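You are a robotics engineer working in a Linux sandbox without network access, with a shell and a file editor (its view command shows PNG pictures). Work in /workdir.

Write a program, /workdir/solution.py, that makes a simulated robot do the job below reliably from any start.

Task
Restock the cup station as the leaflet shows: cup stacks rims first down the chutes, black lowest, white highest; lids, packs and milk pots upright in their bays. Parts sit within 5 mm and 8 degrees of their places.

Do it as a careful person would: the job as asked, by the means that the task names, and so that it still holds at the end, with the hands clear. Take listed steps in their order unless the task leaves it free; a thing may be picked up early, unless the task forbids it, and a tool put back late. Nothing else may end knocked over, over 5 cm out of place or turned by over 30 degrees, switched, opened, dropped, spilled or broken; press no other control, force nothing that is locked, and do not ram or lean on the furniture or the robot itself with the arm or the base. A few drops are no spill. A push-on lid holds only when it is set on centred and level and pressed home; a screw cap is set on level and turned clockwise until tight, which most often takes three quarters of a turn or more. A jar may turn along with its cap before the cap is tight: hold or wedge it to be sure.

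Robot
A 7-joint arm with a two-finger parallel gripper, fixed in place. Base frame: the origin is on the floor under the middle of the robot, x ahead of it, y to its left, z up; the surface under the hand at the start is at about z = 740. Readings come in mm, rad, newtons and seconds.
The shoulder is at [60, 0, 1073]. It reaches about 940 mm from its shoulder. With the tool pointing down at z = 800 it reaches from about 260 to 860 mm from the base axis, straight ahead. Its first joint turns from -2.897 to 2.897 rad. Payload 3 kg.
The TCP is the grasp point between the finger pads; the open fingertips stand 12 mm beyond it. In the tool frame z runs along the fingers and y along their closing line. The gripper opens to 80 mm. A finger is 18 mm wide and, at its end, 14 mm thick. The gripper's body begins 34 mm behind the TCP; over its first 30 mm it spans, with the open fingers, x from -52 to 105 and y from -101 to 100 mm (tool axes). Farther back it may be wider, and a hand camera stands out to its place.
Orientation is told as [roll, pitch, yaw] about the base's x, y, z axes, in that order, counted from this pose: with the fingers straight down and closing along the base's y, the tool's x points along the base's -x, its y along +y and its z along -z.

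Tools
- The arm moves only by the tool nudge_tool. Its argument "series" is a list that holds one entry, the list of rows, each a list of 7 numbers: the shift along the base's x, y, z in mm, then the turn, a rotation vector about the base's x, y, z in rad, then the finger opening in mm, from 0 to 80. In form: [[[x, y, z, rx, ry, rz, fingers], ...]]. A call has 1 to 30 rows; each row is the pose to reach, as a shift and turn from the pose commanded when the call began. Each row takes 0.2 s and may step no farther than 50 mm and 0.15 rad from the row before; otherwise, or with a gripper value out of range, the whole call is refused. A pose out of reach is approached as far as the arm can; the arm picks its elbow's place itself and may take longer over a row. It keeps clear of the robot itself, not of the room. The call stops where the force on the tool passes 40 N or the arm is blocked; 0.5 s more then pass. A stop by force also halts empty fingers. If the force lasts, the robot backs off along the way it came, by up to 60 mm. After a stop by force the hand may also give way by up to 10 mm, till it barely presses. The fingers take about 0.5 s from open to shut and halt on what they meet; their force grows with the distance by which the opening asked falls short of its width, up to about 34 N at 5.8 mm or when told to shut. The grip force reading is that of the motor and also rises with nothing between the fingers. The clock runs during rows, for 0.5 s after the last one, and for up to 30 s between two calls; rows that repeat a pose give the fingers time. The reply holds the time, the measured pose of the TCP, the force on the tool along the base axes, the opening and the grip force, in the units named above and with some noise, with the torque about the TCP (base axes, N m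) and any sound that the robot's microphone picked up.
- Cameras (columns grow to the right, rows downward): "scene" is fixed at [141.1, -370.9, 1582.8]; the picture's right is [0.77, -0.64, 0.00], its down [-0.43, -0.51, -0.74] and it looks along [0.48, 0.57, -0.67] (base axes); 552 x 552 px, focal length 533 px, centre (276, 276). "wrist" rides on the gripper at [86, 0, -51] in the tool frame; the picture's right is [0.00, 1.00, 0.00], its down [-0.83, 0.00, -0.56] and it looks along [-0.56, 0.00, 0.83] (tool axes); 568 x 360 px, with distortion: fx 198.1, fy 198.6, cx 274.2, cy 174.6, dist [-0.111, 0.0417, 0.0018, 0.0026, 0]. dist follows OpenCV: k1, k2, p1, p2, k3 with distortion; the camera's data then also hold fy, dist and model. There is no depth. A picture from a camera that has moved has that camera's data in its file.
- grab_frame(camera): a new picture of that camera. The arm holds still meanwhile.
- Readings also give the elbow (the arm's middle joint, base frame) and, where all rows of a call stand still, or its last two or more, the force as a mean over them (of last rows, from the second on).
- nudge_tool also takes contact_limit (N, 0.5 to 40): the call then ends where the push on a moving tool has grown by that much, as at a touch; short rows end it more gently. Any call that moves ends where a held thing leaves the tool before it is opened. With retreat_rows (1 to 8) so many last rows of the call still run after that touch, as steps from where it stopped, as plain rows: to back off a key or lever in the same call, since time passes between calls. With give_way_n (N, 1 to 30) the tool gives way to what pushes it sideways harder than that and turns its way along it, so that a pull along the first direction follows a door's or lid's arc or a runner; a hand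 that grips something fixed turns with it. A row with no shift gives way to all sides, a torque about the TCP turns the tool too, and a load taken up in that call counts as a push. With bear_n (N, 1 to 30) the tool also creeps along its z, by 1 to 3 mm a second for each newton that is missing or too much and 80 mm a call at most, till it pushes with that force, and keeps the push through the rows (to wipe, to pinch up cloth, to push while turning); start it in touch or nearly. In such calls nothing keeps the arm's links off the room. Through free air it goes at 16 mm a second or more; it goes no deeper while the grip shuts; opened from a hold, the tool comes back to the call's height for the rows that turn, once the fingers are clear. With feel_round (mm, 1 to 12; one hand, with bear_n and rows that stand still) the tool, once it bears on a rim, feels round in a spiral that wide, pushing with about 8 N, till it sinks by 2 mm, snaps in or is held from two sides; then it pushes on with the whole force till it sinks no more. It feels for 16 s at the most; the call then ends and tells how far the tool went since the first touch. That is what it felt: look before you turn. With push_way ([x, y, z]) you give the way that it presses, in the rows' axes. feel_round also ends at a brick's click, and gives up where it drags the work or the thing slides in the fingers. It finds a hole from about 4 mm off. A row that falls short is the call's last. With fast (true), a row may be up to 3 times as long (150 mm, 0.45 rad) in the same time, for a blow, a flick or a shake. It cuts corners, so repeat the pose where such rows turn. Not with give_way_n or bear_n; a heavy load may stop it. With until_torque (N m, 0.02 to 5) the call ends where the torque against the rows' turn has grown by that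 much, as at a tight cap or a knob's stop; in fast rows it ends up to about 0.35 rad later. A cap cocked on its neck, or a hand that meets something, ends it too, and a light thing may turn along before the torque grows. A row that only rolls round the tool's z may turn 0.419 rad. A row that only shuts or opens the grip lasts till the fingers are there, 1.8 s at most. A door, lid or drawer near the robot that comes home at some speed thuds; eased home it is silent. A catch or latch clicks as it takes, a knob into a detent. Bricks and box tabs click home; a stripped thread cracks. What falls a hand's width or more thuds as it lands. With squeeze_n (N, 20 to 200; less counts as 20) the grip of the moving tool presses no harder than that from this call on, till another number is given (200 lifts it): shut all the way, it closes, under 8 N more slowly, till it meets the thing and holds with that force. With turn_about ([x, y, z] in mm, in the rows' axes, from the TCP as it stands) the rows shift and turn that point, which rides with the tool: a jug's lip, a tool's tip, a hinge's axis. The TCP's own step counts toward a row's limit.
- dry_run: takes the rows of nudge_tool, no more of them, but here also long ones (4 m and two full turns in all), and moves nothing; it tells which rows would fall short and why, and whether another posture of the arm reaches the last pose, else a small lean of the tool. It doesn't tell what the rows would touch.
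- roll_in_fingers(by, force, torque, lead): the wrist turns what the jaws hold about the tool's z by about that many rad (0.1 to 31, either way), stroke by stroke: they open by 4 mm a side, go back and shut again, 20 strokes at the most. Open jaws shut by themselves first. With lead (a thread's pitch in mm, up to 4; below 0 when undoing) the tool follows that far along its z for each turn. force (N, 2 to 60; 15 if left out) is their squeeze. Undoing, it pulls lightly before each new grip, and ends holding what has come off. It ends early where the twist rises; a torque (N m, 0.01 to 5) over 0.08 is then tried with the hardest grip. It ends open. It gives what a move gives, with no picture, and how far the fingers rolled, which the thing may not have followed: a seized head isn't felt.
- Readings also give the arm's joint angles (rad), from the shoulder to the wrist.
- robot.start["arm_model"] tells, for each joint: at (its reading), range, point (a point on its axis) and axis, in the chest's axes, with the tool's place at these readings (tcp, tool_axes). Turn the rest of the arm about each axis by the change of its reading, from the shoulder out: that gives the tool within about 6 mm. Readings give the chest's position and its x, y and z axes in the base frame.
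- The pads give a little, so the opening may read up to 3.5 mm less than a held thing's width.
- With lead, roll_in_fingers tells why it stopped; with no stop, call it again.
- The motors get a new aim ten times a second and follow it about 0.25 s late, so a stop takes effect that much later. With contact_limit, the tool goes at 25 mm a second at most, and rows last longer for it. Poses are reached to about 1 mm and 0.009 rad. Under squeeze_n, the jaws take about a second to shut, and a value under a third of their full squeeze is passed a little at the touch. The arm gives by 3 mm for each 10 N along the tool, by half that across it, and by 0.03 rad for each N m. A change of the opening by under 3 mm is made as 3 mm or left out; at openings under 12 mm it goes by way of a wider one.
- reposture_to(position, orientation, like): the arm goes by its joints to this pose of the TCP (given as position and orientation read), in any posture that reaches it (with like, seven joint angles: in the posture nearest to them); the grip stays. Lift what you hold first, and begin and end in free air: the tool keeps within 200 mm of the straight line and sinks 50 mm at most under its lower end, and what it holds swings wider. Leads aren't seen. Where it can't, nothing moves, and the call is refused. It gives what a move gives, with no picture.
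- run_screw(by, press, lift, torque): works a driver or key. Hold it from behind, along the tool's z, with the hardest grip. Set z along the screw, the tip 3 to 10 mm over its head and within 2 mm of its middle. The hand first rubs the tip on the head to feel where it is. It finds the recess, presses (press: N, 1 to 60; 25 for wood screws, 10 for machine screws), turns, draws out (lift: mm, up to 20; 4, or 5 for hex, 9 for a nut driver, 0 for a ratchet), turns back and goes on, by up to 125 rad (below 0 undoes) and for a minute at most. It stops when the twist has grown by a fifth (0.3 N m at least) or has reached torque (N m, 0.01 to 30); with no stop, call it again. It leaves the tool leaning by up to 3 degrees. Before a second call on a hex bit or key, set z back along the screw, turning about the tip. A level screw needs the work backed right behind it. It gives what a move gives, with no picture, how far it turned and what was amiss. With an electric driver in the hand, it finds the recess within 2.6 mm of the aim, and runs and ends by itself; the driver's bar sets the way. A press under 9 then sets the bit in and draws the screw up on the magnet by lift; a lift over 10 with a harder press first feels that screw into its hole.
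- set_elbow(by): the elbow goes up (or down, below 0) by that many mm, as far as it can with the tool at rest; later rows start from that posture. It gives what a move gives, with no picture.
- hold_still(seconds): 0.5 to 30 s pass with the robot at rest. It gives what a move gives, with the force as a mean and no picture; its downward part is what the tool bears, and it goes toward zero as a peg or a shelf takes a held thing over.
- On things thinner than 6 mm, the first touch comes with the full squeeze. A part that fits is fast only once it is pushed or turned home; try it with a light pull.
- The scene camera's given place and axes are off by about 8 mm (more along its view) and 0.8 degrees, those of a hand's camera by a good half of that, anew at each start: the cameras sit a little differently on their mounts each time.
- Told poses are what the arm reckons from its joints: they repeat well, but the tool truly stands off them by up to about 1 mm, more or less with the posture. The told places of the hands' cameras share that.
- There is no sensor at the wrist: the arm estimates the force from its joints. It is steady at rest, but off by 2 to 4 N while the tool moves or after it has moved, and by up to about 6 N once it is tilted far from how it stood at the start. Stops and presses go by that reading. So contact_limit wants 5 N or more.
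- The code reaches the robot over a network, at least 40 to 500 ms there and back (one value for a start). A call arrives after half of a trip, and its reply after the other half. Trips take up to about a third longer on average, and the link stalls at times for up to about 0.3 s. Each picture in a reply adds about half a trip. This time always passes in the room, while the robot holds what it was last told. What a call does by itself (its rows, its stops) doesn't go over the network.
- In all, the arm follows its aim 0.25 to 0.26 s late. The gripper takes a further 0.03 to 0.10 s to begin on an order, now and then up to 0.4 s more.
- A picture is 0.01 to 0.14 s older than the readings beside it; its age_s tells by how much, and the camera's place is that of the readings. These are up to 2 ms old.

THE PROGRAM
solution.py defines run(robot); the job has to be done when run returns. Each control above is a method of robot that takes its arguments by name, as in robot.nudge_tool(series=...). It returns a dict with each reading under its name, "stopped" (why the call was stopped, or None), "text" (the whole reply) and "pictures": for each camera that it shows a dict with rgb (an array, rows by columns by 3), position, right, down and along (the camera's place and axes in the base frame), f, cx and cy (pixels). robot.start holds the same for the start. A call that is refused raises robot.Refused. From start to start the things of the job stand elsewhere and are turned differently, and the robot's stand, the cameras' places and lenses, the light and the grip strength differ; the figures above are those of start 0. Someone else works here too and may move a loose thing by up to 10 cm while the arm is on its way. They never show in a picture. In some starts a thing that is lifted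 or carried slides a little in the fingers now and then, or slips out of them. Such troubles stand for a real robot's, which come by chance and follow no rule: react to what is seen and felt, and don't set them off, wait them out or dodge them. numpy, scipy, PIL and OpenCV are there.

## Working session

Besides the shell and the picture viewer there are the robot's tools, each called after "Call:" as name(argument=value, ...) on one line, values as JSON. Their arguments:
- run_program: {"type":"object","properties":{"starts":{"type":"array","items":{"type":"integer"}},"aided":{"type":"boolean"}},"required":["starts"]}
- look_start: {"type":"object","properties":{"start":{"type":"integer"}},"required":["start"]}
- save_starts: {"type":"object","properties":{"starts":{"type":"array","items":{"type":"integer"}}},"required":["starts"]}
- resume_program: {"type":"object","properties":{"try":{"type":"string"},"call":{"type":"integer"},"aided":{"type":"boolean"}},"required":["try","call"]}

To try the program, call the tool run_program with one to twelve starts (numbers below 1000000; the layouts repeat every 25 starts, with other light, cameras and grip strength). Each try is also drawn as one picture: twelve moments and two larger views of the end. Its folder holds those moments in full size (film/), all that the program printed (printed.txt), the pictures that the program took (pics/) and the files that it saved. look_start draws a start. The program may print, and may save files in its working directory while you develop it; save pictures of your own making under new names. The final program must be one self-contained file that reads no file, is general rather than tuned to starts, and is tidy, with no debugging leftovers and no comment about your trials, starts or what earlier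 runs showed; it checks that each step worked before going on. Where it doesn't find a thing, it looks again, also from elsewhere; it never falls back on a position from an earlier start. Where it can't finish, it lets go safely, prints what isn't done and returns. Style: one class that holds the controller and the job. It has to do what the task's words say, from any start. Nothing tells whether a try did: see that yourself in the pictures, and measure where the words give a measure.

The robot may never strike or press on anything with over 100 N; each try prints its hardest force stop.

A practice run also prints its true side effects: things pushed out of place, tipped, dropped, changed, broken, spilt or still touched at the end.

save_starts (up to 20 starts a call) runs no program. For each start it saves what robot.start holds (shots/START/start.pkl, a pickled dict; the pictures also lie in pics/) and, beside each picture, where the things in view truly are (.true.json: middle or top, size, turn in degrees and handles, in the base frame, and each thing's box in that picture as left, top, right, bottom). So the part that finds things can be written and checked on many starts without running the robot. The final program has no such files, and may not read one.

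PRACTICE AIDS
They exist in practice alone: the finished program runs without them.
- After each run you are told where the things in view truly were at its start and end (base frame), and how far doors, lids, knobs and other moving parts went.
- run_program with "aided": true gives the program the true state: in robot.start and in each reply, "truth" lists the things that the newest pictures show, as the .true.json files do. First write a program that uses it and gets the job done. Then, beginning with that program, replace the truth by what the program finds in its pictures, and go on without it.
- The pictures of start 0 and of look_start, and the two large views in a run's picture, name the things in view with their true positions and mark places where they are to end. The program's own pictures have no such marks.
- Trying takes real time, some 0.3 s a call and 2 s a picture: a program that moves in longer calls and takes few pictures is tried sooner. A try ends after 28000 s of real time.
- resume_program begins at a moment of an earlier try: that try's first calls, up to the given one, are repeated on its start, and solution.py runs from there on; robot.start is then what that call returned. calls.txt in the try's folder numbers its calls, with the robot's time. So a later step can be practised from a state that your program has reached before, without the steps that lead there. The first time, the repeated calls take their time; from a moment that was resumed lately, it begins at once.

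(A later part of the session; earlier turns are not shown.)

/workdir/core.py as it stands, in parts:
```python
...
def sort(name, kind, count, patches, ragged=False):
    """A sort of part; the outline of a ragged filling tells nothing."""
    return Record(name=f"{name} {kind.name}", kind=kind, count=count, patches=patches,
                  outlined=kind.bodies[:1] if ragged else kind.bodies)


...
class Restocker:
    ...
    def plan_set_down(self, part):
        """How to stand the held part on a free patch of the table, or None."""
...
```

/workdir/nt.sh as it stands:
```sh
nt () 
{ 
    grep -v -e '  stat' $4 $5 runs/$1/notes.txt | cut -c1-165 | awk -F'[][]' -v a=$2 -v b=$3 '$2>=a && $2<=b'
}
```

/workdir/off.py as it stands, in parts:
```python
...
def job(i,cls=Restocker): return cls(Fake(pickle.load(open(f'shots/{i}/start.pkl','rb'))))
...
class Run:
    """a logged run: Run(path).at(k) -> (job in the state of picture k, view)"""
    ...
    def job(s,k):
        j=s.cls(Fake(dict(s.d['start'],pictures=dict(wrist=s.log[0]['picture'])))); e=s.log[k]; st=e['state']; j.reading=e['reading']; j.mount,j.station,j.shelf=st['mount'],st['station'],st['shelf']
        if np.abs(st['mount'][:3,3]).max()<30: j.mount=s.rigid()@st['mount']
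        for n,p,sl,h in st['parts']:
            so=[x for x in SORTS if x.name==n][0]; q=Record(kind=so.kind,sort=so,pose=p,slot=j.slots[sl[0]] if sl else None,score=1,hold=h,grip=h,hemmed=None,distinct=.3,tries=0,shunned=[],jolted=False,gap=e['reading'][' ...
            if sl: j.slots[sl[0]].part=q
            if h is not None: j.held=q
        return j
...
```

View /workdir/v/a.png

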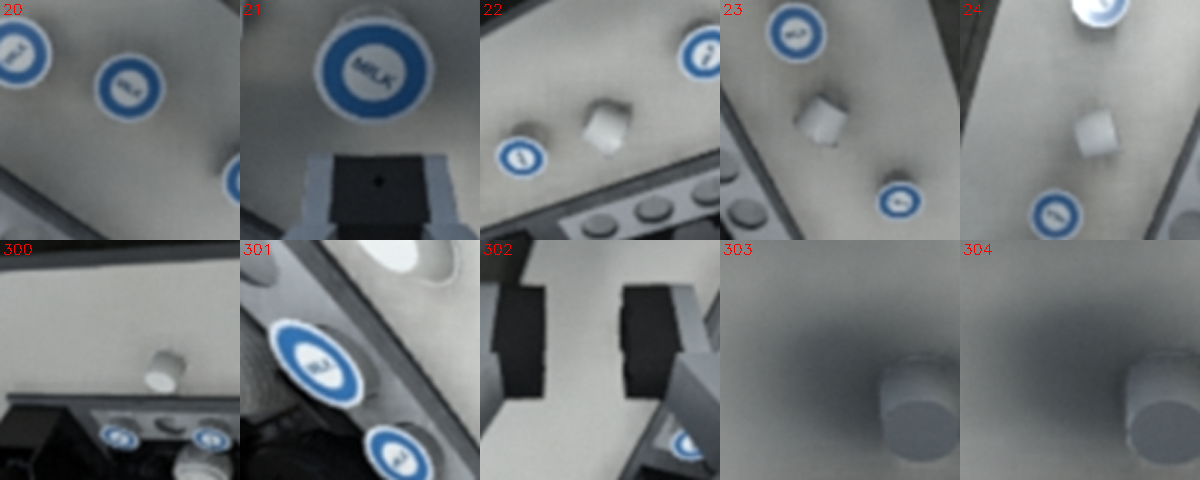

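```bash
cd /workdir; . nt.sh; nt 015_start11 196 250 | grep -v unseen | cut -c1-150; cat > z5.py <<'EOF'
from off import *
r=Run('015_start11'); j=r.job(55); p=j.held; print(p.sort.name,p.hold); 
class J(Restocker):
    def approach(s,part,frames,*a):
        print(len(frames)); return super().approach(part,frames,*a)
j.__class__=J; j.home=j.station
print(j.plan_set_down(p))
EOF
python3 z5.py | cut -c1-200
```

```text
[197] DRAG black lid stack [-339.  116.   30.] room 12.0 way [25.9 42.8  0. ]
[197]   width 0.0
[199]   STOP stopped in row 13: the force on the tool changed by as much as was ask [0.4, -0.9, 0.6] [-349.  126.   72.]
[199]   dragged [1.0, 0.9, 0.5] 
[202] FOUND 19 [('black lid stack', [-332.0, 140.0, 30.0], 0.92, 0.0)]
[202] DRAG black lid stack [-332.  140.   30.] room 12.0 way [13.9 48.   0. ]
[202]   width 0.0
[204]   STOP stopped in row 13: the force on the tool changed by as much as was ask [0.2, -0.8, 0.8] [-342.  151.   72.]
[204]   dragged [1.0, -0.7, 2.8] 
[207] FOUND 19 [('black lid stack', [-333.0, 158.0, 30.0], 0.84, 0.0)]
[207] DRAG black lid stack [-333.  158.   30.] room 12.0 way [13.9 48.   0. ]
[207]   width 0.0
[209]   STOP stopped in row 13: the force on the tool changed by as much as was ask [-0.2, 0.9, 1.4] [-342.  169.   72.]
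[209]   STOP stopped in row 9: the force on the tool passed its limit at 40 N (the  [-0.6, 0.7, -0.2] [-339.  178.   72.]
[209]   dragged [-0.6, 0.7, -0.2] 
[209]   STOP stopped in row 1: the force on the tool passed its limit at 40 N (the  [-0.1, -0.4, 0.7] [-339.  178.   73.]
[212] FOUND 19 [('black lid stack', [-333.0, 161.0, 30.0], 0.9, 0.0)]
[212] DRAG black lid stack [-333.  161.   30.] room 12.0 way [13.9 48.   0. ]
[212]   width 0.0
[214]   STOP stopped in row 13: the force on the tool changed by as much as was ask [-1.2, -1.0, 0.8] [-342.  172.   72.]
[214]   dragged [-1.3, -2.7, 4.4] 
[217] FOUND 19 [('black lid stack', [-352.0, 150.0, 30.0], 0.9, 0.0)]
[217] DRAG black lid stack [-352.  150.   30.] room 12.0 way [36.1 34.6  0. ]
[217]   width 0.0
[219]   STOP stopped in row 13: the force on the tool changed by as much as was ask [0.4, -0.2, 0.4] [-361.  161.   72.]
[219]   dragged [-1.0, 1.0, 4.0] 
[222] FOUND 19 [('black lid stack', [-359.0, 145.0, 30.0], 0.88, 0.0)]
[222] DRAG black lid stack [-359.  145.   30.] room 12.0 way [36.1 34.6  0. ]
[222]   width 0.0
[224]   STOP stopped in row 13: the force on the tool changed by as much as was ask [0.3, 0.6, -1.1] [-367.  156.   73.]
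[224]   dragged [0.1, 1.2, 3.7] 
[227] FOUND 19 [('black lid stack', [-338.0, 163.0, 30.0], 0.9, 0.0)]
[227] DRAG black lid stack [-338.  163.   30.] room 12.0 way [25.9 42.8  0. ]
[227]   width 0.0
[229]   STOP stopped in row 13: the force on the tool changed by as much as was ask [-0.2, -0.1, 0.4] [-347.  174.   72.]
[229]   STOP stopped in row 8: the force on the tool passed its limit at 40 N (the  [-0.9, -0.8, 0.8] [-346.  178.   72.]
[229]   dragged [-0.9, -0.8, 0.8] 
[232] FOUND 19 [('black lid stack', [-338.0, 168.0, 28.0], 0.99, 0.0)]
[232] DRAG black lid stack [-338.  168.   28.] room 12.0 way [25.9 42.8  0. ]
[232]   width 0.0
[234]   STOP stopped in row 13: the force on the tool changed by as much as was ask [-0.2, 0.0, 0.5] [-346.  179.   72.]
[234]   dragged [-1.7, -1.6, 6.3] 
[237] FOUND 19 [('black lid stack', [-338.0, 170.0, 28.0], 0.95, 0.0)]
[237] DRAG black lid stack [-338.  170.   28.] room 12.0 way [25.9 42.8  0. ]
[237]   width 0.0
[239]   STOP stopped in row 13: the force on the tool changed by as much as was ask [0.1, -0.3, 0.5] [-345.  180.   72.]
[239]   dragged [-1.2, 0.4, 7.0] 
[242] FOUND 19 [('black lid stack', [-339.0, 171.0, 28.0], 0.95, -0.0)]
[242] DRAG black lid stack [-339.  171.   28.] room 12.0 way [13.9 48.   0. ]
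[242]   width 0.0
[244]   STOP stopped in row 12: the force on the tool changed by as much as was ask [0.7, -0.1, 1.6] [-346.  178.   74.]
[244]   dragged [0.7, 0.5, 6.7] 
[247] FOUND 19 [('black lid stack', [-310.0, 198.0, 28.0], 0.96, 0.0)]
[247] DRAG black lid stack [-310.  198.   28.] room 12.0 way [ 1. 50.  0.]
[247]   width 0.0
[249]   STOP stopped in row 13: the force on the tool changed by as much as was ask [-0.5, 0.2, -0.7] [-322.  205.   74.]
[249]   dragged [-2.0, -2.2, 5.8] 
black lid stack [[ -0.71  -0.     0.71 -22.89]
 [  0.     1.     0.    -0.94]
 [ -0.71   0.    -0.71  34.61]
 [  0.     0.     0.     1.  ]]
216
namespace(part=namespace(kind=namespace(name='lid stack', height=45.5, width=61, gaps=(54, 65), taper=0, disc=(25.5, 45), solids=[namespace(corners=array([[ 31.  ,   0.  ,   0.  ],
       [ 28.64,  11.86,   0.  ],
       [ 21.92,  21.92,   0.  ],
       [ 11.86,  28.64,   0.  ],
       [  0.  ,  31.  ,   0.  ],
       [-11.86,  28.64,   0.  ],
       [-21.92,  21.92,   0.  ],
       [-28.64,  11.86,   0.  ],
       [-31.  ,   0.  ,   0.  ],
       [-28.64, -11.86,   0.  ],
       [-21.92, -21.92,   0.  ],
       [-11.86, -28.64,   0.  ],
       [ -0.  , -31.  ,   0.  ],
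       [ 11.86, -28.64,   0.  ],
       [ 21.92, -21.92,   0.  ],
       [ 28.64, -11.86,   0.  ],
       [ 31.  ,   0.  ,  39.  ],
       [ 28.64,  11.86,  39.  ],
       [ 21.92,  21.92,  39.  ],
       [ 11.86,  28.64,  39.  ],
       [  0.  ,  31.  ,  39.  ],
       [-11.86,  28.64,  39.  ],
       [-21.92,  21.92,  39.  ],
       [-28.64,  11.86,  39.  ],
       [-31.  ,   0.  ,  39.  ],
       [-28.64, -11.86,  39.  ],
       [-21.92, -21.92,  39.  ],
       [-11.86, -28.64,  39.  ],
       [ -0.  , -31.  ,  39.  ],
       [ 11.86, -28.64,  39.  ],
       [ 21.92, -21.92,  39.  ],
       [ 28.64, -11.86,  39.  ],
       [ 25.5 ,   0.  ,  45.5 ],
       [ 23.56,   9.76,  45.5 ],
       [ 18.03,  18.03,  45.5 ],
       [  9.76,  23.56,  45.5 ],
       [  0.  ,  25.5 ,  45.5 ],
       [ -9.76,  23.56,  45.5 ],
       [-18.03,  18.03,  45.5 ],
       [-23.56,   9.76,  45.5 ],
       [-25.5 ,   0.  ,  45.5 ],
       [-23.56,  -9.76,  45.5 ],
       [-18.03, -18.03,  45.5 ],
       [ -9.76, -23.56,  45.5 ],
       [ -0.  , -25.5 ,  45.5 ],
       [  9.76, -23.56,  45.5 ],
       [ 18.03, -18.03,  45.5 ],
       [ 23.56,  -9.76,  45.5 ]]), planes=array([[ -1.  ,   0.  ,   0.  , -31.  ],
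       [ -0.98,  -0.2 ,  -0.  , -30.4 ],
       [ -0.98,   0.2 ,   0.  , -30.4 ],
       [ -0.83,  -0.56,   0.  , -30.4 ],
       [ -0.83,   0.56,   0.  , -30.4 ],
       [ -0.75,  -0.15,   0.64, -48.3 ],
       [ -0.75,   0.15,   0.64, -48.3 ],
       [ -0.71,  -0.71,   0.  , -31.  ],
       [ -0.71,   0.  ,  -0.71, -21.92],
       [ -0.71,   0.  ,   0.71, -50.2 ],
       [ -0.71,   0.71,   0.  , -31.  ],
       [ -0.64,  -0.43,   0.64, -48.3 ],
       [ -0.64,   0.43,   0.64, -48.3 ],
       [ -0.58,  -0.58,  -0.58, -25.31],
       [ -0.58,  -0.58,   0.58, -47.83],
       [ -0.58,   0.58,  -0.58, -25.31],
       [ -0.58,   0.58,   0.58, -47.83],
       [ -0.56,  -0.83,  -0.  , -30.4 ],
       [ -0.56,   0.83,  -0.  , -30.4 ],
       [ -0.43,  -0.64,   0.64, -48.3 ],
       [ -0.43,   0.64,   0.64, -48.3 ],
       [ -0.2 ,  -0.98,  -0.  , -30.4 ],
       [ -0.2 ,   0.98,  -0.  , -30.4 ],
       [ -0.15,  -0.75,   0.64, -48.3 ],
       [ -0.15,   0.75,   0.64, -48.3 ],
       [  0.  ,  -1.  ,   0.  , -31.  ],
       [  0.  ,  -0.71,  -0.71, -21.92],
       [  0.  ,  -0.71,   0.71, -50.2 ],
       [  0.  ,   0.  ,  -1.  ,  -0.  ],
       [  0.  ,  -0.  ,   1.  , -45.5 ],
       [  0.  ,   0.71,  -0.71, -21.92],
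       [  0.  ,   0.71,   0.71, -50.2 ],
       [  0.  ,   1.  ,   0.  , -31.  ],
       [  0.15,  -0.75,   0.64, -48.3 ],
       [  0.15,   0.75,   0.64, -48.3 ],
       [  0.2 ,  -0.98,  -0.  , -30.4 ],
       [  0.2 ,   0.98,   0.  , -30.4 ],
       [  0.43,  -0.64,   0.64, -48.3 ],
       [  0.43,   0.64,   0.64, -48.3 ],
       [  0.56,  -0.83,   0.  , -30.4 ],
       [  0.56,   0.83,   0.  , -30.4 ],
       [  0.58,  -0.58,  -0.58, -25.31],
       [  0.58,  -0.58,   0.58, -47.83],
       [  0.58,   0.58,  -0.58, -25.31],
       [  0.58,   0.58,   0.58, -47.83],
       [  0.64,  -0.43,   0.64, -48.3 ],
       [  0.64,   0.43,   0.64, -48.3 ],
       [  0.71,  -0.71,   0.  , -31.  ],
       [  0.71,   0.  ,  -0.71, -21.92],
       [  0.71,   0.  ,   0.71, -50.2 ],
       [  0.71,   0.71,   0.  , -31.  ],
       [  0.75,  -0.15,   0.64, -48.3 ],
       [  0.75,   0.15,   0.64, -48.3 ],
       [  0.83,  -0.56,   0.  , -30.4 ],
       [  0.83,   0.56,  -0.  , -30.4 ],
       [  0.98,  -0.2 ,   0.  , -30.4 ],
       [  0.98,   0.2 ,  -0.  , -30.4 ],
       [  1.  ,   0.  ,   0.  , -31.  ]]), low=array([-31., -31.,   0.]), high=array([31. , 31. , 45.5]))], bodies=[namespace(corners=array([[ 30.2 ,   0.  ,   0.  ],
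       [ 29.74,   5.24,   0.  ],
       [ 28.38,  10.33,   0.  ],
       [ 26.15,  15.1 ,   0.  ],
       [ 23.13,  19.41,   0.  ],
       [ 19.41,  23.13,   0.  ],
       [ 15.1 ,  26.15,   0.  ],
       [ 10.33,  28.38,   0.  ],
       [  5.24,  29.74,   0.  ],
       [  0.  ,  30.2 ,   0.  ],
       [ -5.24,  29.74,   0.  ],
       [-10.33,  28.38,   0.  ],
       [-15.1 ,  26.15,   0.  ],
       [-19.41,  23.13,   0.  ],
       [-23.13,  19.41,   0.  ],
       [-26.15,  15.1 ,   0.  ],
       [-28.38,  10.33,   0.  ],
       [-29.74,   5.24,   0.  ],
       [-30.2 ,   0.  ,   0.  ],
       [-29.74,  -5.24,   0.  ],
       [-28.38, -10.33,   0.  ],
       [-26.15, -15.1 ,   0.  ],
       [-23.13, -19.41,   0.  ],
       [-19.41, -23.13,   0.  ],
       [-15.1 , -26.15,   0.  ],
       [-10.33, -28.38,   0.  ],
       [ -5.24, -29.74,   0.  ],
       [ -0.  , -30.2 ,   0.  ],
       [  5.24, -29.74,   0.  ],
       [ 10.33, -28.38,   0.  ],
       [ 15.1 , -26.15,   0.  ],
       [ 19.41, -23.13,   0.  ],
       [ 23.13, -19.41,   0.  ],
       [ 26.15, -15.1 ,   0.  ],
       [ 28.38, -10.33,   0.  ],
       [ 29.74,  -5.24,   0.  ],
       [ 30.4 ,   0.  ,  38.  ],
       [ 29.94,   5.28,  38.  ],
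       [ 28.57,  10.4 ,  38.  ],
       [ 26.33,  15.2 ,  38.  ],
       [ 23.29,  19.54,  38.  ],
       [ 19.54,  23.29,  38.  ],
       [ 15.2 ,  26.33,  38.  ],
       [ 10.4 ,  28.57,  38.  ],
       [  5.28,  29.94,  38.  ],
       [  0.  ,  30.4 ,  38.  ],
       [ -5.28,  29.94,  38.  ],
       [-10.4 ,  28.57,  38.  ],
       [-15.2 ,  26.33,  38.  ],
       [-19.54,  23.29,  38.  ],
       [-23.29,  19.54,  38.  ],
       [-26.33,  15.2 ,  38.  ],
       [-28.57,  10.4 ,  38.  ],
       [-29.94,   5.28,  38.  ],
       [-30.4 ,   0.  ,  38.  ],
       [-29.94,  -5.28,  38.  ],
       [-28.57, -10.4 ,  38.  ],
       [-26.33, -15.2 ,  38.  ],
       [-23.29, -19.54,  38.  ],
       [-19.54, -23.29,  38.  ],
       [-15.2 , -26.33,  38.  ],
       [-10.4 , -28.57,  38.  ],
       [ -5.28, -29.94,  38.  ],
       [ -0.  , -30.4 ,  38.  ],
       [  5.28, -29.94,  38.  ],
       [ 10.4 , -28.57,  38.  ],
       [ 15.2 , -26.33,  38.  ],
       [ 19.54, -23.29,  38.  ],
       [ 23.29, -19.54,  38.  ],
       [ 26.33, -15.2 ,  38.  ],
       [ 28.57, -10.4 ,  38.  ],
       [ 29.94,  -5.28,  38.  ]]), planes=array([[ -1.  ,   0.  ,   0.  , -30.4 ],
       [ -1.  ,  -0.09,  -0.01, -30.08],
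       [ -1.  ,   0.09,  -0.01, -30.08],
       [ -0.97,  -0.26,  -0.01, -30.08],
       [ -0.97,   0.26,  -0.01, -30.08],
       [ -0.91,  -0.42,  -0.01, -30.08],
       [ -0.91,   0.42,  -0.01, -30.08],
       [ -0.82,  -0.57,  -0.01, -30.08],
       [ -0.82,   0.57,  -0.01, -30.08],
       [ -0.71,  -0.71,   0.  , -30.28],
       [ -0.71,   0.  ,  -0.71, -21.35],
       [ -0.71,   0.  ,   0.71, -48.37],
       [ -0.71,   0.71,   0.  , -30.28],
       [ -0.71,  -0.71,  -0.01, -30.08],
       [ -0.71,   0.71,  -0.01, -30.08],
       [ -0.58,  -0.58,  -0.58, -24.56],
       [ -0.58,  -0.58,   0.58, -46.67],
       [ -0.58,   0.58,  -0.58, -24.56],
       [ -0.58,   0.58,   0.58, -46.67],
       [ -0.57,  -0.82,  -0.01, -30.08],
       [ -0.57,   0.82,  -0.01, -30.08],
       [ -0.42,  -0.91,  -0.01, -30.08],
       [ -0.42,   0.91,  -0.01, -30.08],
       [ -0.26,  -0.97,  -0.01, -30.08],
       [ -0.26,   0.97,  -0.01, -30.08],
       [ -0.09,  -1.  ,  -0.01, -30.08],
       [ -0.09,   1.  ,  -0.01, -30.08],
       [  0.  ,  -1.  ,   0.  , -30.4 ],
       [  0.  ,  -0.71,  -0.71, -21.35],
       [  0.  ,  -0.71,   0.71, -48.37],
       [  0.  ,  -0.  ,  -1.  ,  -0.  ],
       [  0.  ,   0.  ,   1.  , -38.  ],
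       [  0.  ,   0.71,  -0.71, -21.35],
       [  0.  ,   0.71,   0.71, -48.37],
       [  0.  ,   1.  ,   0.  , -30.4 ],
       [  0.09,  -1.  ,  -0.01, -30.08],
       [  0.09,   1.  ,  -0.01, -30.08],
       [  0.26,  -0.97,  -0.01, -30.08],
       [  0.26,   0.97,  -0.01, -30.08],
       [  0.42,  -0.91,  -0.01, -30.08],
       [  0.42,   0.91,  -0.01, -30.08],
       [  0.57,  -0.82,  -0.01, -30.08],
       [  0.57,   0.82,  -0.01, -30.08],
       [  0.58,  -0.58,  -0.58, -24.56],
       [  0.58,  -0.58,   0.58, -46.67],
       [  0.58,   0.58,  -0.58, -24.56],
       [  0.58,   0.58,   0.58, -46.67],
       [  0.71,  -0.71,  -0.01, -30.08],
       [  0.71,   0.71,  -0.01, -30.08],
       [  0.71,  -0.71,   0.  , -30.28],
       [  0.71,   0.  ,  -0.71, -21.35],
       [  0.71,   0.  ,   0.71, -48.37],
       [  0.71,   0.71,   0.  , -30.28],
       [  0.82,  -0.57,  -0.01, -30.08],
       [  0.82,   0.57,  -0.01, -30.08],
       [  0.91,  -0.42,  -0.01, -30.08],
       [  0.91,   0.42,  -0.01, -30.08],
       [  0.97,  -0.26,  -0.01, -30.08],
       [  0.97,   0.26,  -0.01, -30.08],
       [  1.  ,  -0.09,  -0.01, -30.08],
       [  1.  ,   0.09,  -0.01, -30.08],
       [  1.  ,   0.  ,   0.  , -30.4 ]]), low=array([-30.4, -30.4,   0. ]), high=array([30.4, 30.4, 38. ])), namespace(corners=array([[ 26.9 ,   0.  ,  39.  ],
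       [ 26.49,   4.67,  39.  ],
       [ 25.28,   9.2 ,  39.  ],
       [ 23.3 ,  13.45,  39.  ],
       [ 20.61,  17.29,  39.  ],
       [ 17.29,  20.61,  39.  ],
       [ 13.45,  23.3 ,  39.  ],
       [  9.2 ,  25.28,  39.  ],
       [  4.67,  26.49,  39.  ],
       [  0.  ,  26.9 ,  39.  ],
       [ -4.67,  26.49,  39.  ],
       [ -9.2 ,  25.28,  39.  ],
       [-13.45,  23.3 ,  39.  ],
       [-17.29,  20.61,  39.  ],
       [-20.61,  17.29,  39.  ],
       [-23.3 ,  13.45,  39.  ],
       [-25.28,   9.2 ,  39.  ],
       [-26.49,   4.67,  39.  ],
       [-26.9 ,   0.  ,  39.  ],
       [-26.49,  -4.67,  39.  ],
       [-25.28,  -9.2 ,  39.  ],
       [-23.3 , -13.45,  39.  ],
       [-20.61, -17.29,  39.  ],
       [-17.29, -20.61,  39.  ],
       [-13.45, -23.3 ,  39.  ],
       [ -9.2 , -25.28,  39.  ],
       [ -4.67, -26.49,  39.  ],
       [ -0.  , -26.9 ,  39.  ],
       [  4.67, -26.49,  39.  ],
       [  9.2 , -25.28,  39.  ],
       [ 13.45, -23.3 ,  39.  ],
       [ 17.29, -20.61,  39.  ],
       [ 20.61, -17.29,  39.  ],
       [ 23.3 , -13.45,  39.  ],
       [ 25.28,  -9.2 ,  39.  ],
       [ 26.49,  -4.67,  39.  ],
       [ 25.  ,   0.  ,  45.5 ],
       [ 24.62,   4.34,  45.5 ],
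       [ 23.49,   8.55,  45.5 ],
       [ 21.65,  12.5 ,  45.5 ],
       [ 19.15,  16.07,  45.5 ],
       [ 16.07,  19.15,  45.5 ],
       [ 12.5 ,  21.65,  45.5 ],
       [  8.55,  23.49,  45.5 ],
       [  4.34,  24.62,  45.5 ],
       [  0.  ,  25.  ,  45.5 ],
       [ -4.34,  24.62,  45.5 ],
       [ -8.55,  23.49,  45.5 ],
       [-12.5 ,  21.65,  45.5 ],
       [-16.07,  19.15,  45.5 ],
       [-19.15,  16.07,  45.5 ],
       [-21.65,  12.5 ,  45.5 ],
       [-23.49,   8.55,  45.5 ],
       [-24.62,   4.34,  45.5 ],
       [-25.  ,   0.  ,  45.5 ],
< truncated lines 354-1223 >
...  [ 30.21,   3.95,  26.  ],
       [ 31.  ,   0.  ,  39.  ],
       [ 25.5 ,   0.  ,  45.5 ],
       [ 28.64,  11.86,   0.  ],
       [ 29.16,   9.23,   8.67],
       [ 29.69,   6.59,  17.33],
       [ 29.95,   5.27,  26.  ],
       [ 28.64,  11.86,  39.  ],
       [ 26.4 ,  15.22,   4.33],
       [ 26.4 ,  15.22,  13.  ],
       [ 25.65,  16.33,  17.33],
       [ 25.65,  16.33,  26.  ],
       [ 25.65,  16.33,  39.  ]])), count=2, patches=[(array([[ 15.  ,   0.  ,  45.5 ,   0.  ,   0.  ,   1.  ],
       [ 13.86,   5.74,  45.5 ,   0.  ,   0.  ,   1.  ],
       [ 10.61,  10.61,  45.5 ,   0.  ,   0.  ,   1.  ],
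       [  5.74,  13.86,  45.5 ,   0.  ,   0.  ,   1.  ],
       [  0.  ,  15.  ,  45.5 ,   0.  ,   0.  ,   1.  ],
       [ -5.74,  13.86,  45.5 ,   0.  ,   0.  ,   1.  ],
       [-10.61,  10.61,  45.5 ,   0.  ,   0.  ,   1.  ],
       [-13.86,   5.74,  45.5 ,   0.  ,   0.  ,   1.  ],
       [-15.  ,   0.  ,  45.5 ,   0.  ,   0.  ,   1.  ],
       [-13.86,  -5.74,  45.5 ,   0.  ,   0.  ,   1.  ],
       [-10.61, -10.61,  45.5 ,   0.  ,   0.  ,   1.  ],
       [ -5.74, -13.86,  45.5 ,   0.  ,   0.  ,   1.  ],
       [ -0.  , -15.  ,  45.5 ,   0.  ,   0.  ,   1.  ],
       [  5.74, -13.86,  45.5 ,   0.  ,   0.  ,   1.  ],
       [ 10.61, -10.61,  45.5 ,   0.  ,   0.  ,   1.  ],
       [ 13.86,  -5.74,  45.5 ,   0.  ,   0.  ,   1.  ],
       [ 30.5 ,   0.  ,  25.  ,   1.  ,   0.  ,   0.1 ],
       [ 28.18,  11.67,  25.  ,   0.92,   0.38,   0.1 ],
       [ 21.57,  21.57,  25.  ,   0.7 ,   0.7 ,   0.1 ],
       [ 11.67,  28.18,  25.  ,   0.38,   0.92,   0.1 ],
       [  0.  ,  30.5 ,  25.  ,   0.  ,   1.  ,   0.1 ],
       [-11.67,  28.18,  25.  ,  -0.38,   0.92,   0.1 ],
       [-21.57,  21.57,  25.  ,  -0.7 ,   0.7 ,   0.1 ],
       [-28.18,  11.67,  25.  ,  -0.92,   0.38,   0.1 ],
       [-30.5 ,   0.  ,  25.  ,  -1.  ,   0.  ,   0.1 ],
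       [-28.18, -11.67,  25.  ,  -0.92,  -0.38,   0.1 ],
       [-21.57, -21.57,  25.  ,  -0.7 ,  -0.7 ,   0.1 ],
       [-11.67, -28.18,  25.  ,  -0.38,  -0.92,   0.1 ],
       [ -0.  , -30.5 ,  25.  ,  -0.  ,  -1.  ,   0.1 ],
       [ 11.67, -28.18,  25.  ,   0.38,  -0.92,   0.1 ],
       [ 21.57, -21.57,  25.  ,   0.7 ,  -0.7 ,   0.1 ],
       [ 28.18, -11.67,  25.  ,   0.92,  -0.38,   0.1 ]]), (0, 0.4, -0.5, 0.3))], outlined=[namespace(corners=array([[ 30.2 ,   0.  ,   0.  ],
       [ 29.74,   5.24,   0.  ],
       [ 28.38,  10.33,   0.  ],
       [ 26.15,  15.1 ,   0.  ],
       [ 23.13,  19.41,   0.  ],
       [ 19.41,  23.13,   0.  ],
       [ 15.1 ,  26.15,   0.  ],
       [ 10.33,  28.38,   0.  ],
       [  5.24,  29.74,   0.  ],
       [  0.  ,  30.2 ,   0.  ],
       [ -5.24,  29.74,   0.  ],
       [-10.33,  28.38,   0.  ],
       [-15.1 ,  26.15,   0.  ],
       [-19.41,  23.13,   0.  ],
       [-23.13,  19.41,   0.  ],
       [-26.15,  15.1 ,   0.  ],
       [-28.38,  10.33,   0.  ],
       [-29.74,   5.24,   0.  ],
       [-30.2 ,   0.  ,   0.  ],
       [-29.74,  -5.24,   0.  ],
       [-28.38, -10.33,   0.  ],
       [-26.15, -15.1 ,   0.  ],
       [-23.13, -19.41,   0.  ],
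       [-19.41, -23.13,   0.  ],
       [-15.1 , -26.15,   0.  ],
       [-10.33, -28.38,   0.  ],
       [ -5.24, -29.74,   0.  ],
       [ -0.  , -30.2 ,   0.  ],
       [  5.24, -29.74,   0.  ],
       [ 10.33, -28.38,   0.  ],
       [ 15.1 , -26.15,   0.  ],
       [ 19.41, -23.13,   0.  ],
       [ 23.13, -19.41,   0.  ],
       [ 26.15, -15.1 ,   0.  ],
       [ 28.38, -10.33,   0.  ],
       [ 29.74,  -5.24,   0.  ],
       [ 30.4 ,   0.  ,  38.  ],
       [ 29.94,   5.28,  38.  ],
       [ 28.57,  10.4 ,  38.  ],
       [ 26.33,  15.2 ,  38.  ],
       [ 23.29,  19.54,  38.  ],
       [ 19.54,  23.29,  38.  ],
       [ 15.2 ,  26.33,  38.  ],
       [ 10.4 ,  28.57,  38.  ],
       [  5.28,  29.94,  38.  ],
       [  0.  ,  30.4 ,  38.  ],
       [ -5.28,  29.94,  38.  ],
       [-10.4 ,  28.57,  38.  ],
       [-15.2 ,  26.33,  38.  ],
       [-19.54,  23.29,  38.  ],
       [-23.29,  19.54,  38.  ],
       [-26.33,  15.2 ,  38.  ],
       [-28.57,  10.4 ,  38.  ],
       [-29.94,   5.28,  38.  ],
       [-30.4 ,   0.  ,  38.  ],
       [-29.94,  -5.28,  38.  ],
       [-28.57, -10.4 ,  38.  ],
       [-26.33, -15.2 ,  38.  ],
       [-23.29, -19.54,  38.  ],
       [-19.54, -23.29,  38.  ],
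       [-15.2 , -26.33,  38.  ],
       [-10.4 , -28.57,  38.  ],
       [ -5.28, -29.94,  38.  ],
       [ -0.  , -30.4 ,  38.  ],
       [  5.28, -29.94,  38.  ],
       [ 10.4 , -28.57,  38.  ],
       [ 15.2 , -26.33,  38.  ],
       [ 19.54, -23.29,  38.  ],
       [ 23.29, -19.54,  38.  ],
       [ 26.33, -15.2 ,  38.  ],
       [ 28.57, -10.4 ,  38.  ],
       [ 29.94,  -5.28,  38.  ]]), planes=array([[ -1.  ,   0.  ,   0.  , -30.4 ],
       [ -1.  ,  -0.09,  -0.01, -30.08],
       [ -1.  ,   0.09,  -0.01, -30.08],
       [ -0.97,  -0.26,  -0.01, -30.08],
       [ -0.97,   0.26,  -0.01, -30.08],
       [ -0.91,  -0.42,  -0.01, -30.08],
       [ -0.91,   0.42,  -0.01, -30.08],
       [ -0.82,  -0.57,  -0.01, -30.08],
       [ -0.82,   0.57,  -0.01, -30.08],
       [ -0.71,  -0.71,   0.  , -30.28],
       [ -0.71,   0.  ,  -0.71, -21.35],
       [ -0.71,   0.  ,   0.71, -48.37],
       [ -0.71,   0.71,   0.  , -30.28],
       [ -0.71,  -0.71,  -0.01, -30.08],
       [ -0.71,   0.71,  -0.01, -30.08],
       [ -0.58,  -0.58,  -0.58, -24.56],
       [ -0.58,  -0.58,   0.58, -46.67],
       [ -0.58,   0.58,  -0.58, -24.56],
       [ -0.58,   0.58,   0.58, -46.67],
       [ -0.57,  -0.82,  -0.01, -30.08],
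       [ -0.57,   0.82,  -0.01, -30.08],
       [ -0.42,  -0.91,  -0.01, -30.08],
       [ -0.42,   0.91,  -0.01, -30.08],
       [ -0.26,  -0.97,  -0.01, -30.08],
       [ -0.26,   0.97,  -0.01, -30.08],
       [ -0.09,  -1.  ,  -0.01, -30.08],
       [ -0.09,   1.  ,  -0.01, -30.08],
       [  0.  ,  -1.  ,   0.  , -30.4 ],
       [  0.  ,  -0.71,  -0.71, -21.35],
       [  0.  ,  -0.71,   0.71, -48.37],
       [  0.  ,  -0.  ,  -1.  ,  -0.  ],
       [  0.  ,   0.  ,   1.  , -38.  ],
       [  0.  ,   0.71,  -0.71, -21.35],
       [  0.  ,   0.71,   0.71, -48.37],
       [  0.  ,   1.  ,   0.  , -30.4 ],
       [  0.09,  -1.  ,  -0.01, -30.08],
       [  0.09,   1.  ,  -0.01, -30.08],
       [  0.26,  -0.97,  -0.01, -30.08],
       [  0.26,   0.97,  -0.01, -30.08],
       [  0.42,  -0.91,  -0.01, -30.08],
       [  0.42,   0.91,  -0.01, -30.08],
       [  0.57,  -0.82,  -0.01, -30.08],
       [  0.57,   0.82,  -0.01, -30.08],
       [  0.58,  -0.58,  -0.58, -24.56],
       [  0.58,  -0.58,   0.58, -46.67],
       [  0.58,   0.58,  -0.58, -24.56],
       [  0.58,   0.58,   0.58, -46.67],
       [  0.71,  -0.71,  -0.01, -30.08],
       [  0.71,   0.71,  -0.01, -30.08],
       [  0.71,  -0.71,   0.  , -30.28],
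       [  0.71,   0.  ,  -0.71, -21.35],
       [  0.71,   0.  ,   0.71, -48.37],
       [  0.71,   0.71,   0.  , -30.28],
       [  0.82,  -0.57,  -0.01, -30.08],
       [  0.82,   0.57,  -0.01, -30.08],
       [  0.91,  -0.42,  -0.01, -30.08],
       [  0.91,   0.42,  -0.01, -30.08],
       [  0.97,  -0.26,  -0.01, -30.08],
       [  0.97,   0.26,  -0.01, -30.08],
       [  1.  ,  -0.09,  -0.01, -30.08],
       [  1.  ,   0.09,  -0.01, -30.08],
       [  1.  ,   0.  ,   0.  , -30.4 ]]), low=array([-30.4, -30.4,   0. ]), high=array([30.4, 30.4, 38. ])), namespace(corners=array([[ 26.9 ,   0.  ,  39.  ],
       [ 26.49,   4.67,  39.  ],
       [ 25.28,   9.2 ,  39.  ],
       [ 23.3 ,  13.45,  39.  ],
       [ 20.61,  17.29,  39.  ],
       [ 17.29,  20.61,  39.  ],
       [ 13.45,  23.3 ,  39.  ],
       [  9.2 ,  25.28,  39.  ],
       [  4.67,  26.49,  39.  ],
       [  0.  ,  26.9 ,  39.  ],
       [ -4.67,  26.49,  39.  ],
       [ -9.2 ,  25.28,  39.  ],
       [-13.45,  23.3 ,  39.  ],
       [-17.29,  20.61,  39.  ],
       [-20.61,  17.29,  39.  ],
       [-23.3 ,  13.45,  39.  ],
       [-25.28,   9.2 ,  39.  ],
       [-26.49,   4.67,  39.  ],
       [-26.9 ,   0.  ,  39.  ],
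       [-26.49,  -4.67,  39.  ],
       [-25.28,  -9.2 ,  39.  ],
       [-23.3 , -13.45,  39.  ],
       [-20.61, -17.29,  39.  ],
       [-17.29, -20.61,  39.  ],
       [-13.45, -23.3 ,  39.  ],
       [ -9.2 , -25.28,  39.  ],
       [ -4.67, -26.49,  39.  ],
       [ -0.  , -26.9 ,  39.  ],
       [  4.67, -26.49,  39.  ],
       [  9.2 , -25.28,  39.  ],
       [ 13.45, -23.3 ,  39.  ],
       [ 17.29, -20.61,  39.  ],
       [ 20.61, -17.29,  39.  ],
       [ 23.3 , -13.45,  39.  ],
       [ 25.28,  -9.2 ,  39.  ],
       [ 26.49,  -4.67,  39.  ],
       [ 25.  ,   0.  ,  45.5 ],
       [ 24.62,   4.34,  45.5 ],
       [ 23.49,   8.55,  45.5 ],
       [ 21.65,  12.5 ,  45.5 ],
       [ 19.15,  16.07,  45.5 ],
       [ 16.07,  19.15,  45.5 ],
       [ 12.5 ,  21.65,  45.5 ],
       [  8.55,  23.49,  45.5 ],
       [  4.34,  24.62,  45.5 ],
       [  0.  ,  25.  ,  45.5 ],
       [ -4.34,  24.62,  45.5 ],
       [ -8.55,  23.49,  45.5 ],
       [-12.5 ,  21.65,  45.5 ],
       [-16.07,  19.15,  45.5 ],
       [-19.15,  16.07,  45.5 ],
       [-21.65,  12.5 ,  45.5 ],
       [-23.49,   8.55,  45.5 ],
       [-24.62,   4.34,  45.5 ],
       [-25.  ,   0.  ,  45.5 ],
       [-24.62,  -4.34,  45.5 ],
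       [-23.49,  -8.55,  45.5 ],
       [-21.65, -12.5 ,  45.5 ],
       [-19.15, -16.07,  45.5 ],
       [-16.07, -19.15,  45.5 ],
       [-12.5 , -21.65,  45.5 ],
       [ -8.55, -23.49,  45.5 ],
       [ -4.34, -24.62,  45.5 ],
       [ -0.  , -25.  ,  45.5 ],
       [  4.34, -24.62,  45.5 ],
       [  8.55, -23.49,  45.5 ],
       [ 12.5 , -21.65,  45.5 ],
       [ 16.07, -19.15,  45.5 ],
       [ 19.15, -16.07,  45.5 ],
       [ 21.65, -12.5 ,  45.5 ],
       [ 23.49,  -8.55,  45.5 ],
       [ 24.62,  -4.34,  45.5 ]]), planes=array([[ -1.  ,   0.  ,   0.  , -26.9 ],
       [ -0.96,  -0.08,   0.28, -36.63],
       [ -0.96,   0.08,   0.28, -36.63],
       [ -0.93,  -0.25,   0.28, -36.63],
       [ -0.93,   0.25,   0.28, -36.63],
       [ -0.87,  -0.41,   0.28, -36.63],
       [ -0.87,   0.41,   0.28, -36.63],
       [ -0.79,  -0.55,   0.28, -36.63],
       [ -0.79,   0.55,   0.28, -36.63],
       [ -0.71,  -0.71,   0.  , -26.8 ],
       [ -0.71,   0.  ,  -0.71,   8.56],
       [ -0.71,   0.  ,   0.71, -49.85],
       [ -0.71,   0.71,   0.  , -26.8 ],
       [ -0.68,  -0.68,   0.28, -36.63],
       [ -0.68,   0.68,   0.28, -36.63],
       [ -0.58,  -0.58,  -0.58,   0.64],
       [ -0.58,  -0.58,   0.58, -46.6 ],
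       [ -0.58,   0.58,  -0.58,   0.64],
       [ -0.58,   0.58,   0.58, -46.6 ],
       [ -0.55,  -0.79,   0.28, -36.63],
       [ -0.55,   0.79,   0.28, -36.63],
       [ -0.41,  -0.87,   0.28, -36.63],
       [ -0.41,   0.87,   0.28, -36.63],
       [ -0.25,  -0.93,   0.28, -36.63],
       [ -0.25,   0.93,   0.28, -36.63],
       [ -0.08,  -0.96,   0.28, -36.63],
       [ -0.08,   0.96,   0.28, -36.63],
       [  0.  ,  -1.  ,   0.  , -26.9 ],
       [  0.  ,  -0.71,  -0.71,   8.56],
       [  0.  ,  -0.71,   0.71, -49.85],
       [  0.  ,   0.  ,  -1.  ,  39.  ],
       [ -0.  ,   0.  ,   1.  , -45.5 ],
       [  0.  ,   0.71,  -0.71,   8.56],
       [  0.  ,   0.71,   0.71, -49.85],
       [  0.  ,   1.  ,   0.  , -26.9 ],
       [  0.08,  -0.96,   0.28, -36.63],
       [  0.08,   0.96,   0.28, -36.63],
       [  0.25,  -0.93,   0.28, -36.63],
       [  0.25,   0.93,   0.28, -36.63],
       [  0.41,  -0.87,   0.28, -36.63],
       [  0.41,   0.87,   0.28, -36.63],
       [  0.55,  -0.79,   0.28, -36.63],
       [  0.55,   0.79,   0.28, -36.63],
       [  0.58,  -0.58,  -0.58,   0.64],
       [  0.58,  -0.58,   0.58, -46.6 ],
       [  0.58,   0.58,  -0.58,   0.64],
       [  0.58,   0.58,   0.58, -46.6 ],
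       [  0.68,  -0.68,   0.28, -36.63],
       [  0.68,   0.68,   0.28, -36.63],
       [  0.71,  -0.71,   0.  , -26.8 ],
       [  0.71,   0.  ,  -0.71,   8.56],
       [  0.71,   0.  ,   0.71, -49.85],
       [  0.71,   0.71,   0.  , -26.8 ],
       [  0.79,  -0.55,   0.28, -36.63],
       [  0.79,   0.55,   0.28, -36.63],
       [  0.87,  -0.41,   0.28, -36.63],
       [  0.87,   0.41,   0.28, -36.63],
       [  0.93,  -0.25,   0.28, -36.63],
       [  0.93,   0.25,   0.28, -36.63],
       [  0.96,  -0.08,   0.28, -36.63],
       [  0.96,   0.08,   0.28, -36.63],
       [  1.  ,   0.  ,   0.  , -26.9 ]]), low=array([-26.9, -26.9,  39. ]), high=array([26.9, 26.9, 45.5]))]), pose=array([[ -0.87,  -0.5 ,   0.  , 618.85],
       [  0.5 ,  -0.87,   0.  , -16.08],
       [ -0.  ,   0.  ,   1.  , 903.35],
       [  0.  ,   0.  ,   0.  ,   1.  ]]), slot=None, score=1, hold=array([[ -0.71,  -0.  ,   0.71, -22.89],
       [  0.  ,   1.  ,   0.  ,  -0.94],
       [ -0.71,   0.  ,  -0.71,  34.61],
       [  0.  ,   0.  ,   0.  ,   1.  ]]), grip=array([[ -0.71,  -0.  ,   0.71, -22.89],
       [  0.  ,   1.  ,   0.  ,  -0.94],
       [ -0.71,   0.  ,  -0.71,  34.61],
       [  0.  ,   0.  ,   0.  ,   1.  ]]), hemmed=None, distinct=0.3, tries=0, shunned=[], jolted=False, gap=59.5), frame=array([[ -0.94,   0.34,   0.  ,  93.71],
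       [ -0.34,  -0.94,   0.  , 632.58],
       [  0.  ,   0.  ,   1.  , 740.  ],
       [  0.  ,   0.  ,   0.  ,   1.  ]]), hold=array([[ -0.71,  -0.  ,   0.71, -22.89],
       [  0.  ,   1.  ,   0.  ,  -0.94],
       [ -0.71,   0.  ,  -0.71,  34.61],
       [  0.  ,   0.  ,   0.  ,   1.  ]]), opening=75.5, back=array([ 0.,  0., 50.]), merit=np.float64(6.271760706083247), room=np.float64(12.0), high=array([[  0.66,   0.34,   0.66,  86.25],
       [  0.24,  -0.94,   0.24, 628.85],
       [  0.71,   0.  ,  -0.71, 944.17],
       [  0.  ,   0.  ,   0.  ,   1.  ]]), joints=array([ 1.7 ,  0.37, -0.02,  1.99, -1.06,  0.89, -1.06]), swept=array([[[ -8.26, 611.48, 801.87],
        [ -3.48, 613.22, 796.78],
        [  3.7 , 615.84, 789.14],
        ...,
        [ 75.19, 608.46, 757.33],
        [ 75.19, 608.46, 766.  ],
        [ 75.19, 608.46, 779.  ]],

       [[ -8.26, 611.48, 851.87],
        [ -3.48, 613.22, 846.78],
        [  3.7 , 615.84, 839.14],
        ...,
        [ 75.19, 608.46, 807.33],
        [ 75.19, 608.46, 816.  ],
        [ 75.19, 608.46, 829.  ]],

       [[ -8.26, 611.48, 859.59],
        [ -3.48, 613.22, 854.5 ],
        [  3.7 , 615.84, 846.87],
        ...,
        [ 75.19, 608.46, 815.06],
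        [ 75.19, 608.46, 823.72],
        [ 75.19, 608.46, 836.72]],

       ...,

       [[ -8.26, 611.48, 913.66],
        [ -3.48, 613.22, 908.57],
        [  3.7 , 615.84, 900.93],
        ...,
        [ 75.19, 608.46, 869.12],
        [ 75.19, 608.46, 877.79],
        [ 75.19, 608.46, 890.79]],

       [[ -8.26, 611.48, 938.22],
        [ -3.48, 613.22, 933.13],
        [  3.7 , 615.84, 925.49],
        ...,
        [ 75.19, 608.46, 893.68],
        [ 75.19, 608.46, 902.35],
        [ 75.19, 608.46, 915.35]],

       [[ -8.26, 611.48, 965.38],
        [ -3.48, 613.22, 960.29],
        [  3.7 , 615.84, 952.65],
        ...,
        [ 75.19, 608.46, 920.84],
        [ 75.19, 608.46, 929.51],
        [ 75.19, 608.46, 942.51]]], shape=(8, 1805, 3)))
```

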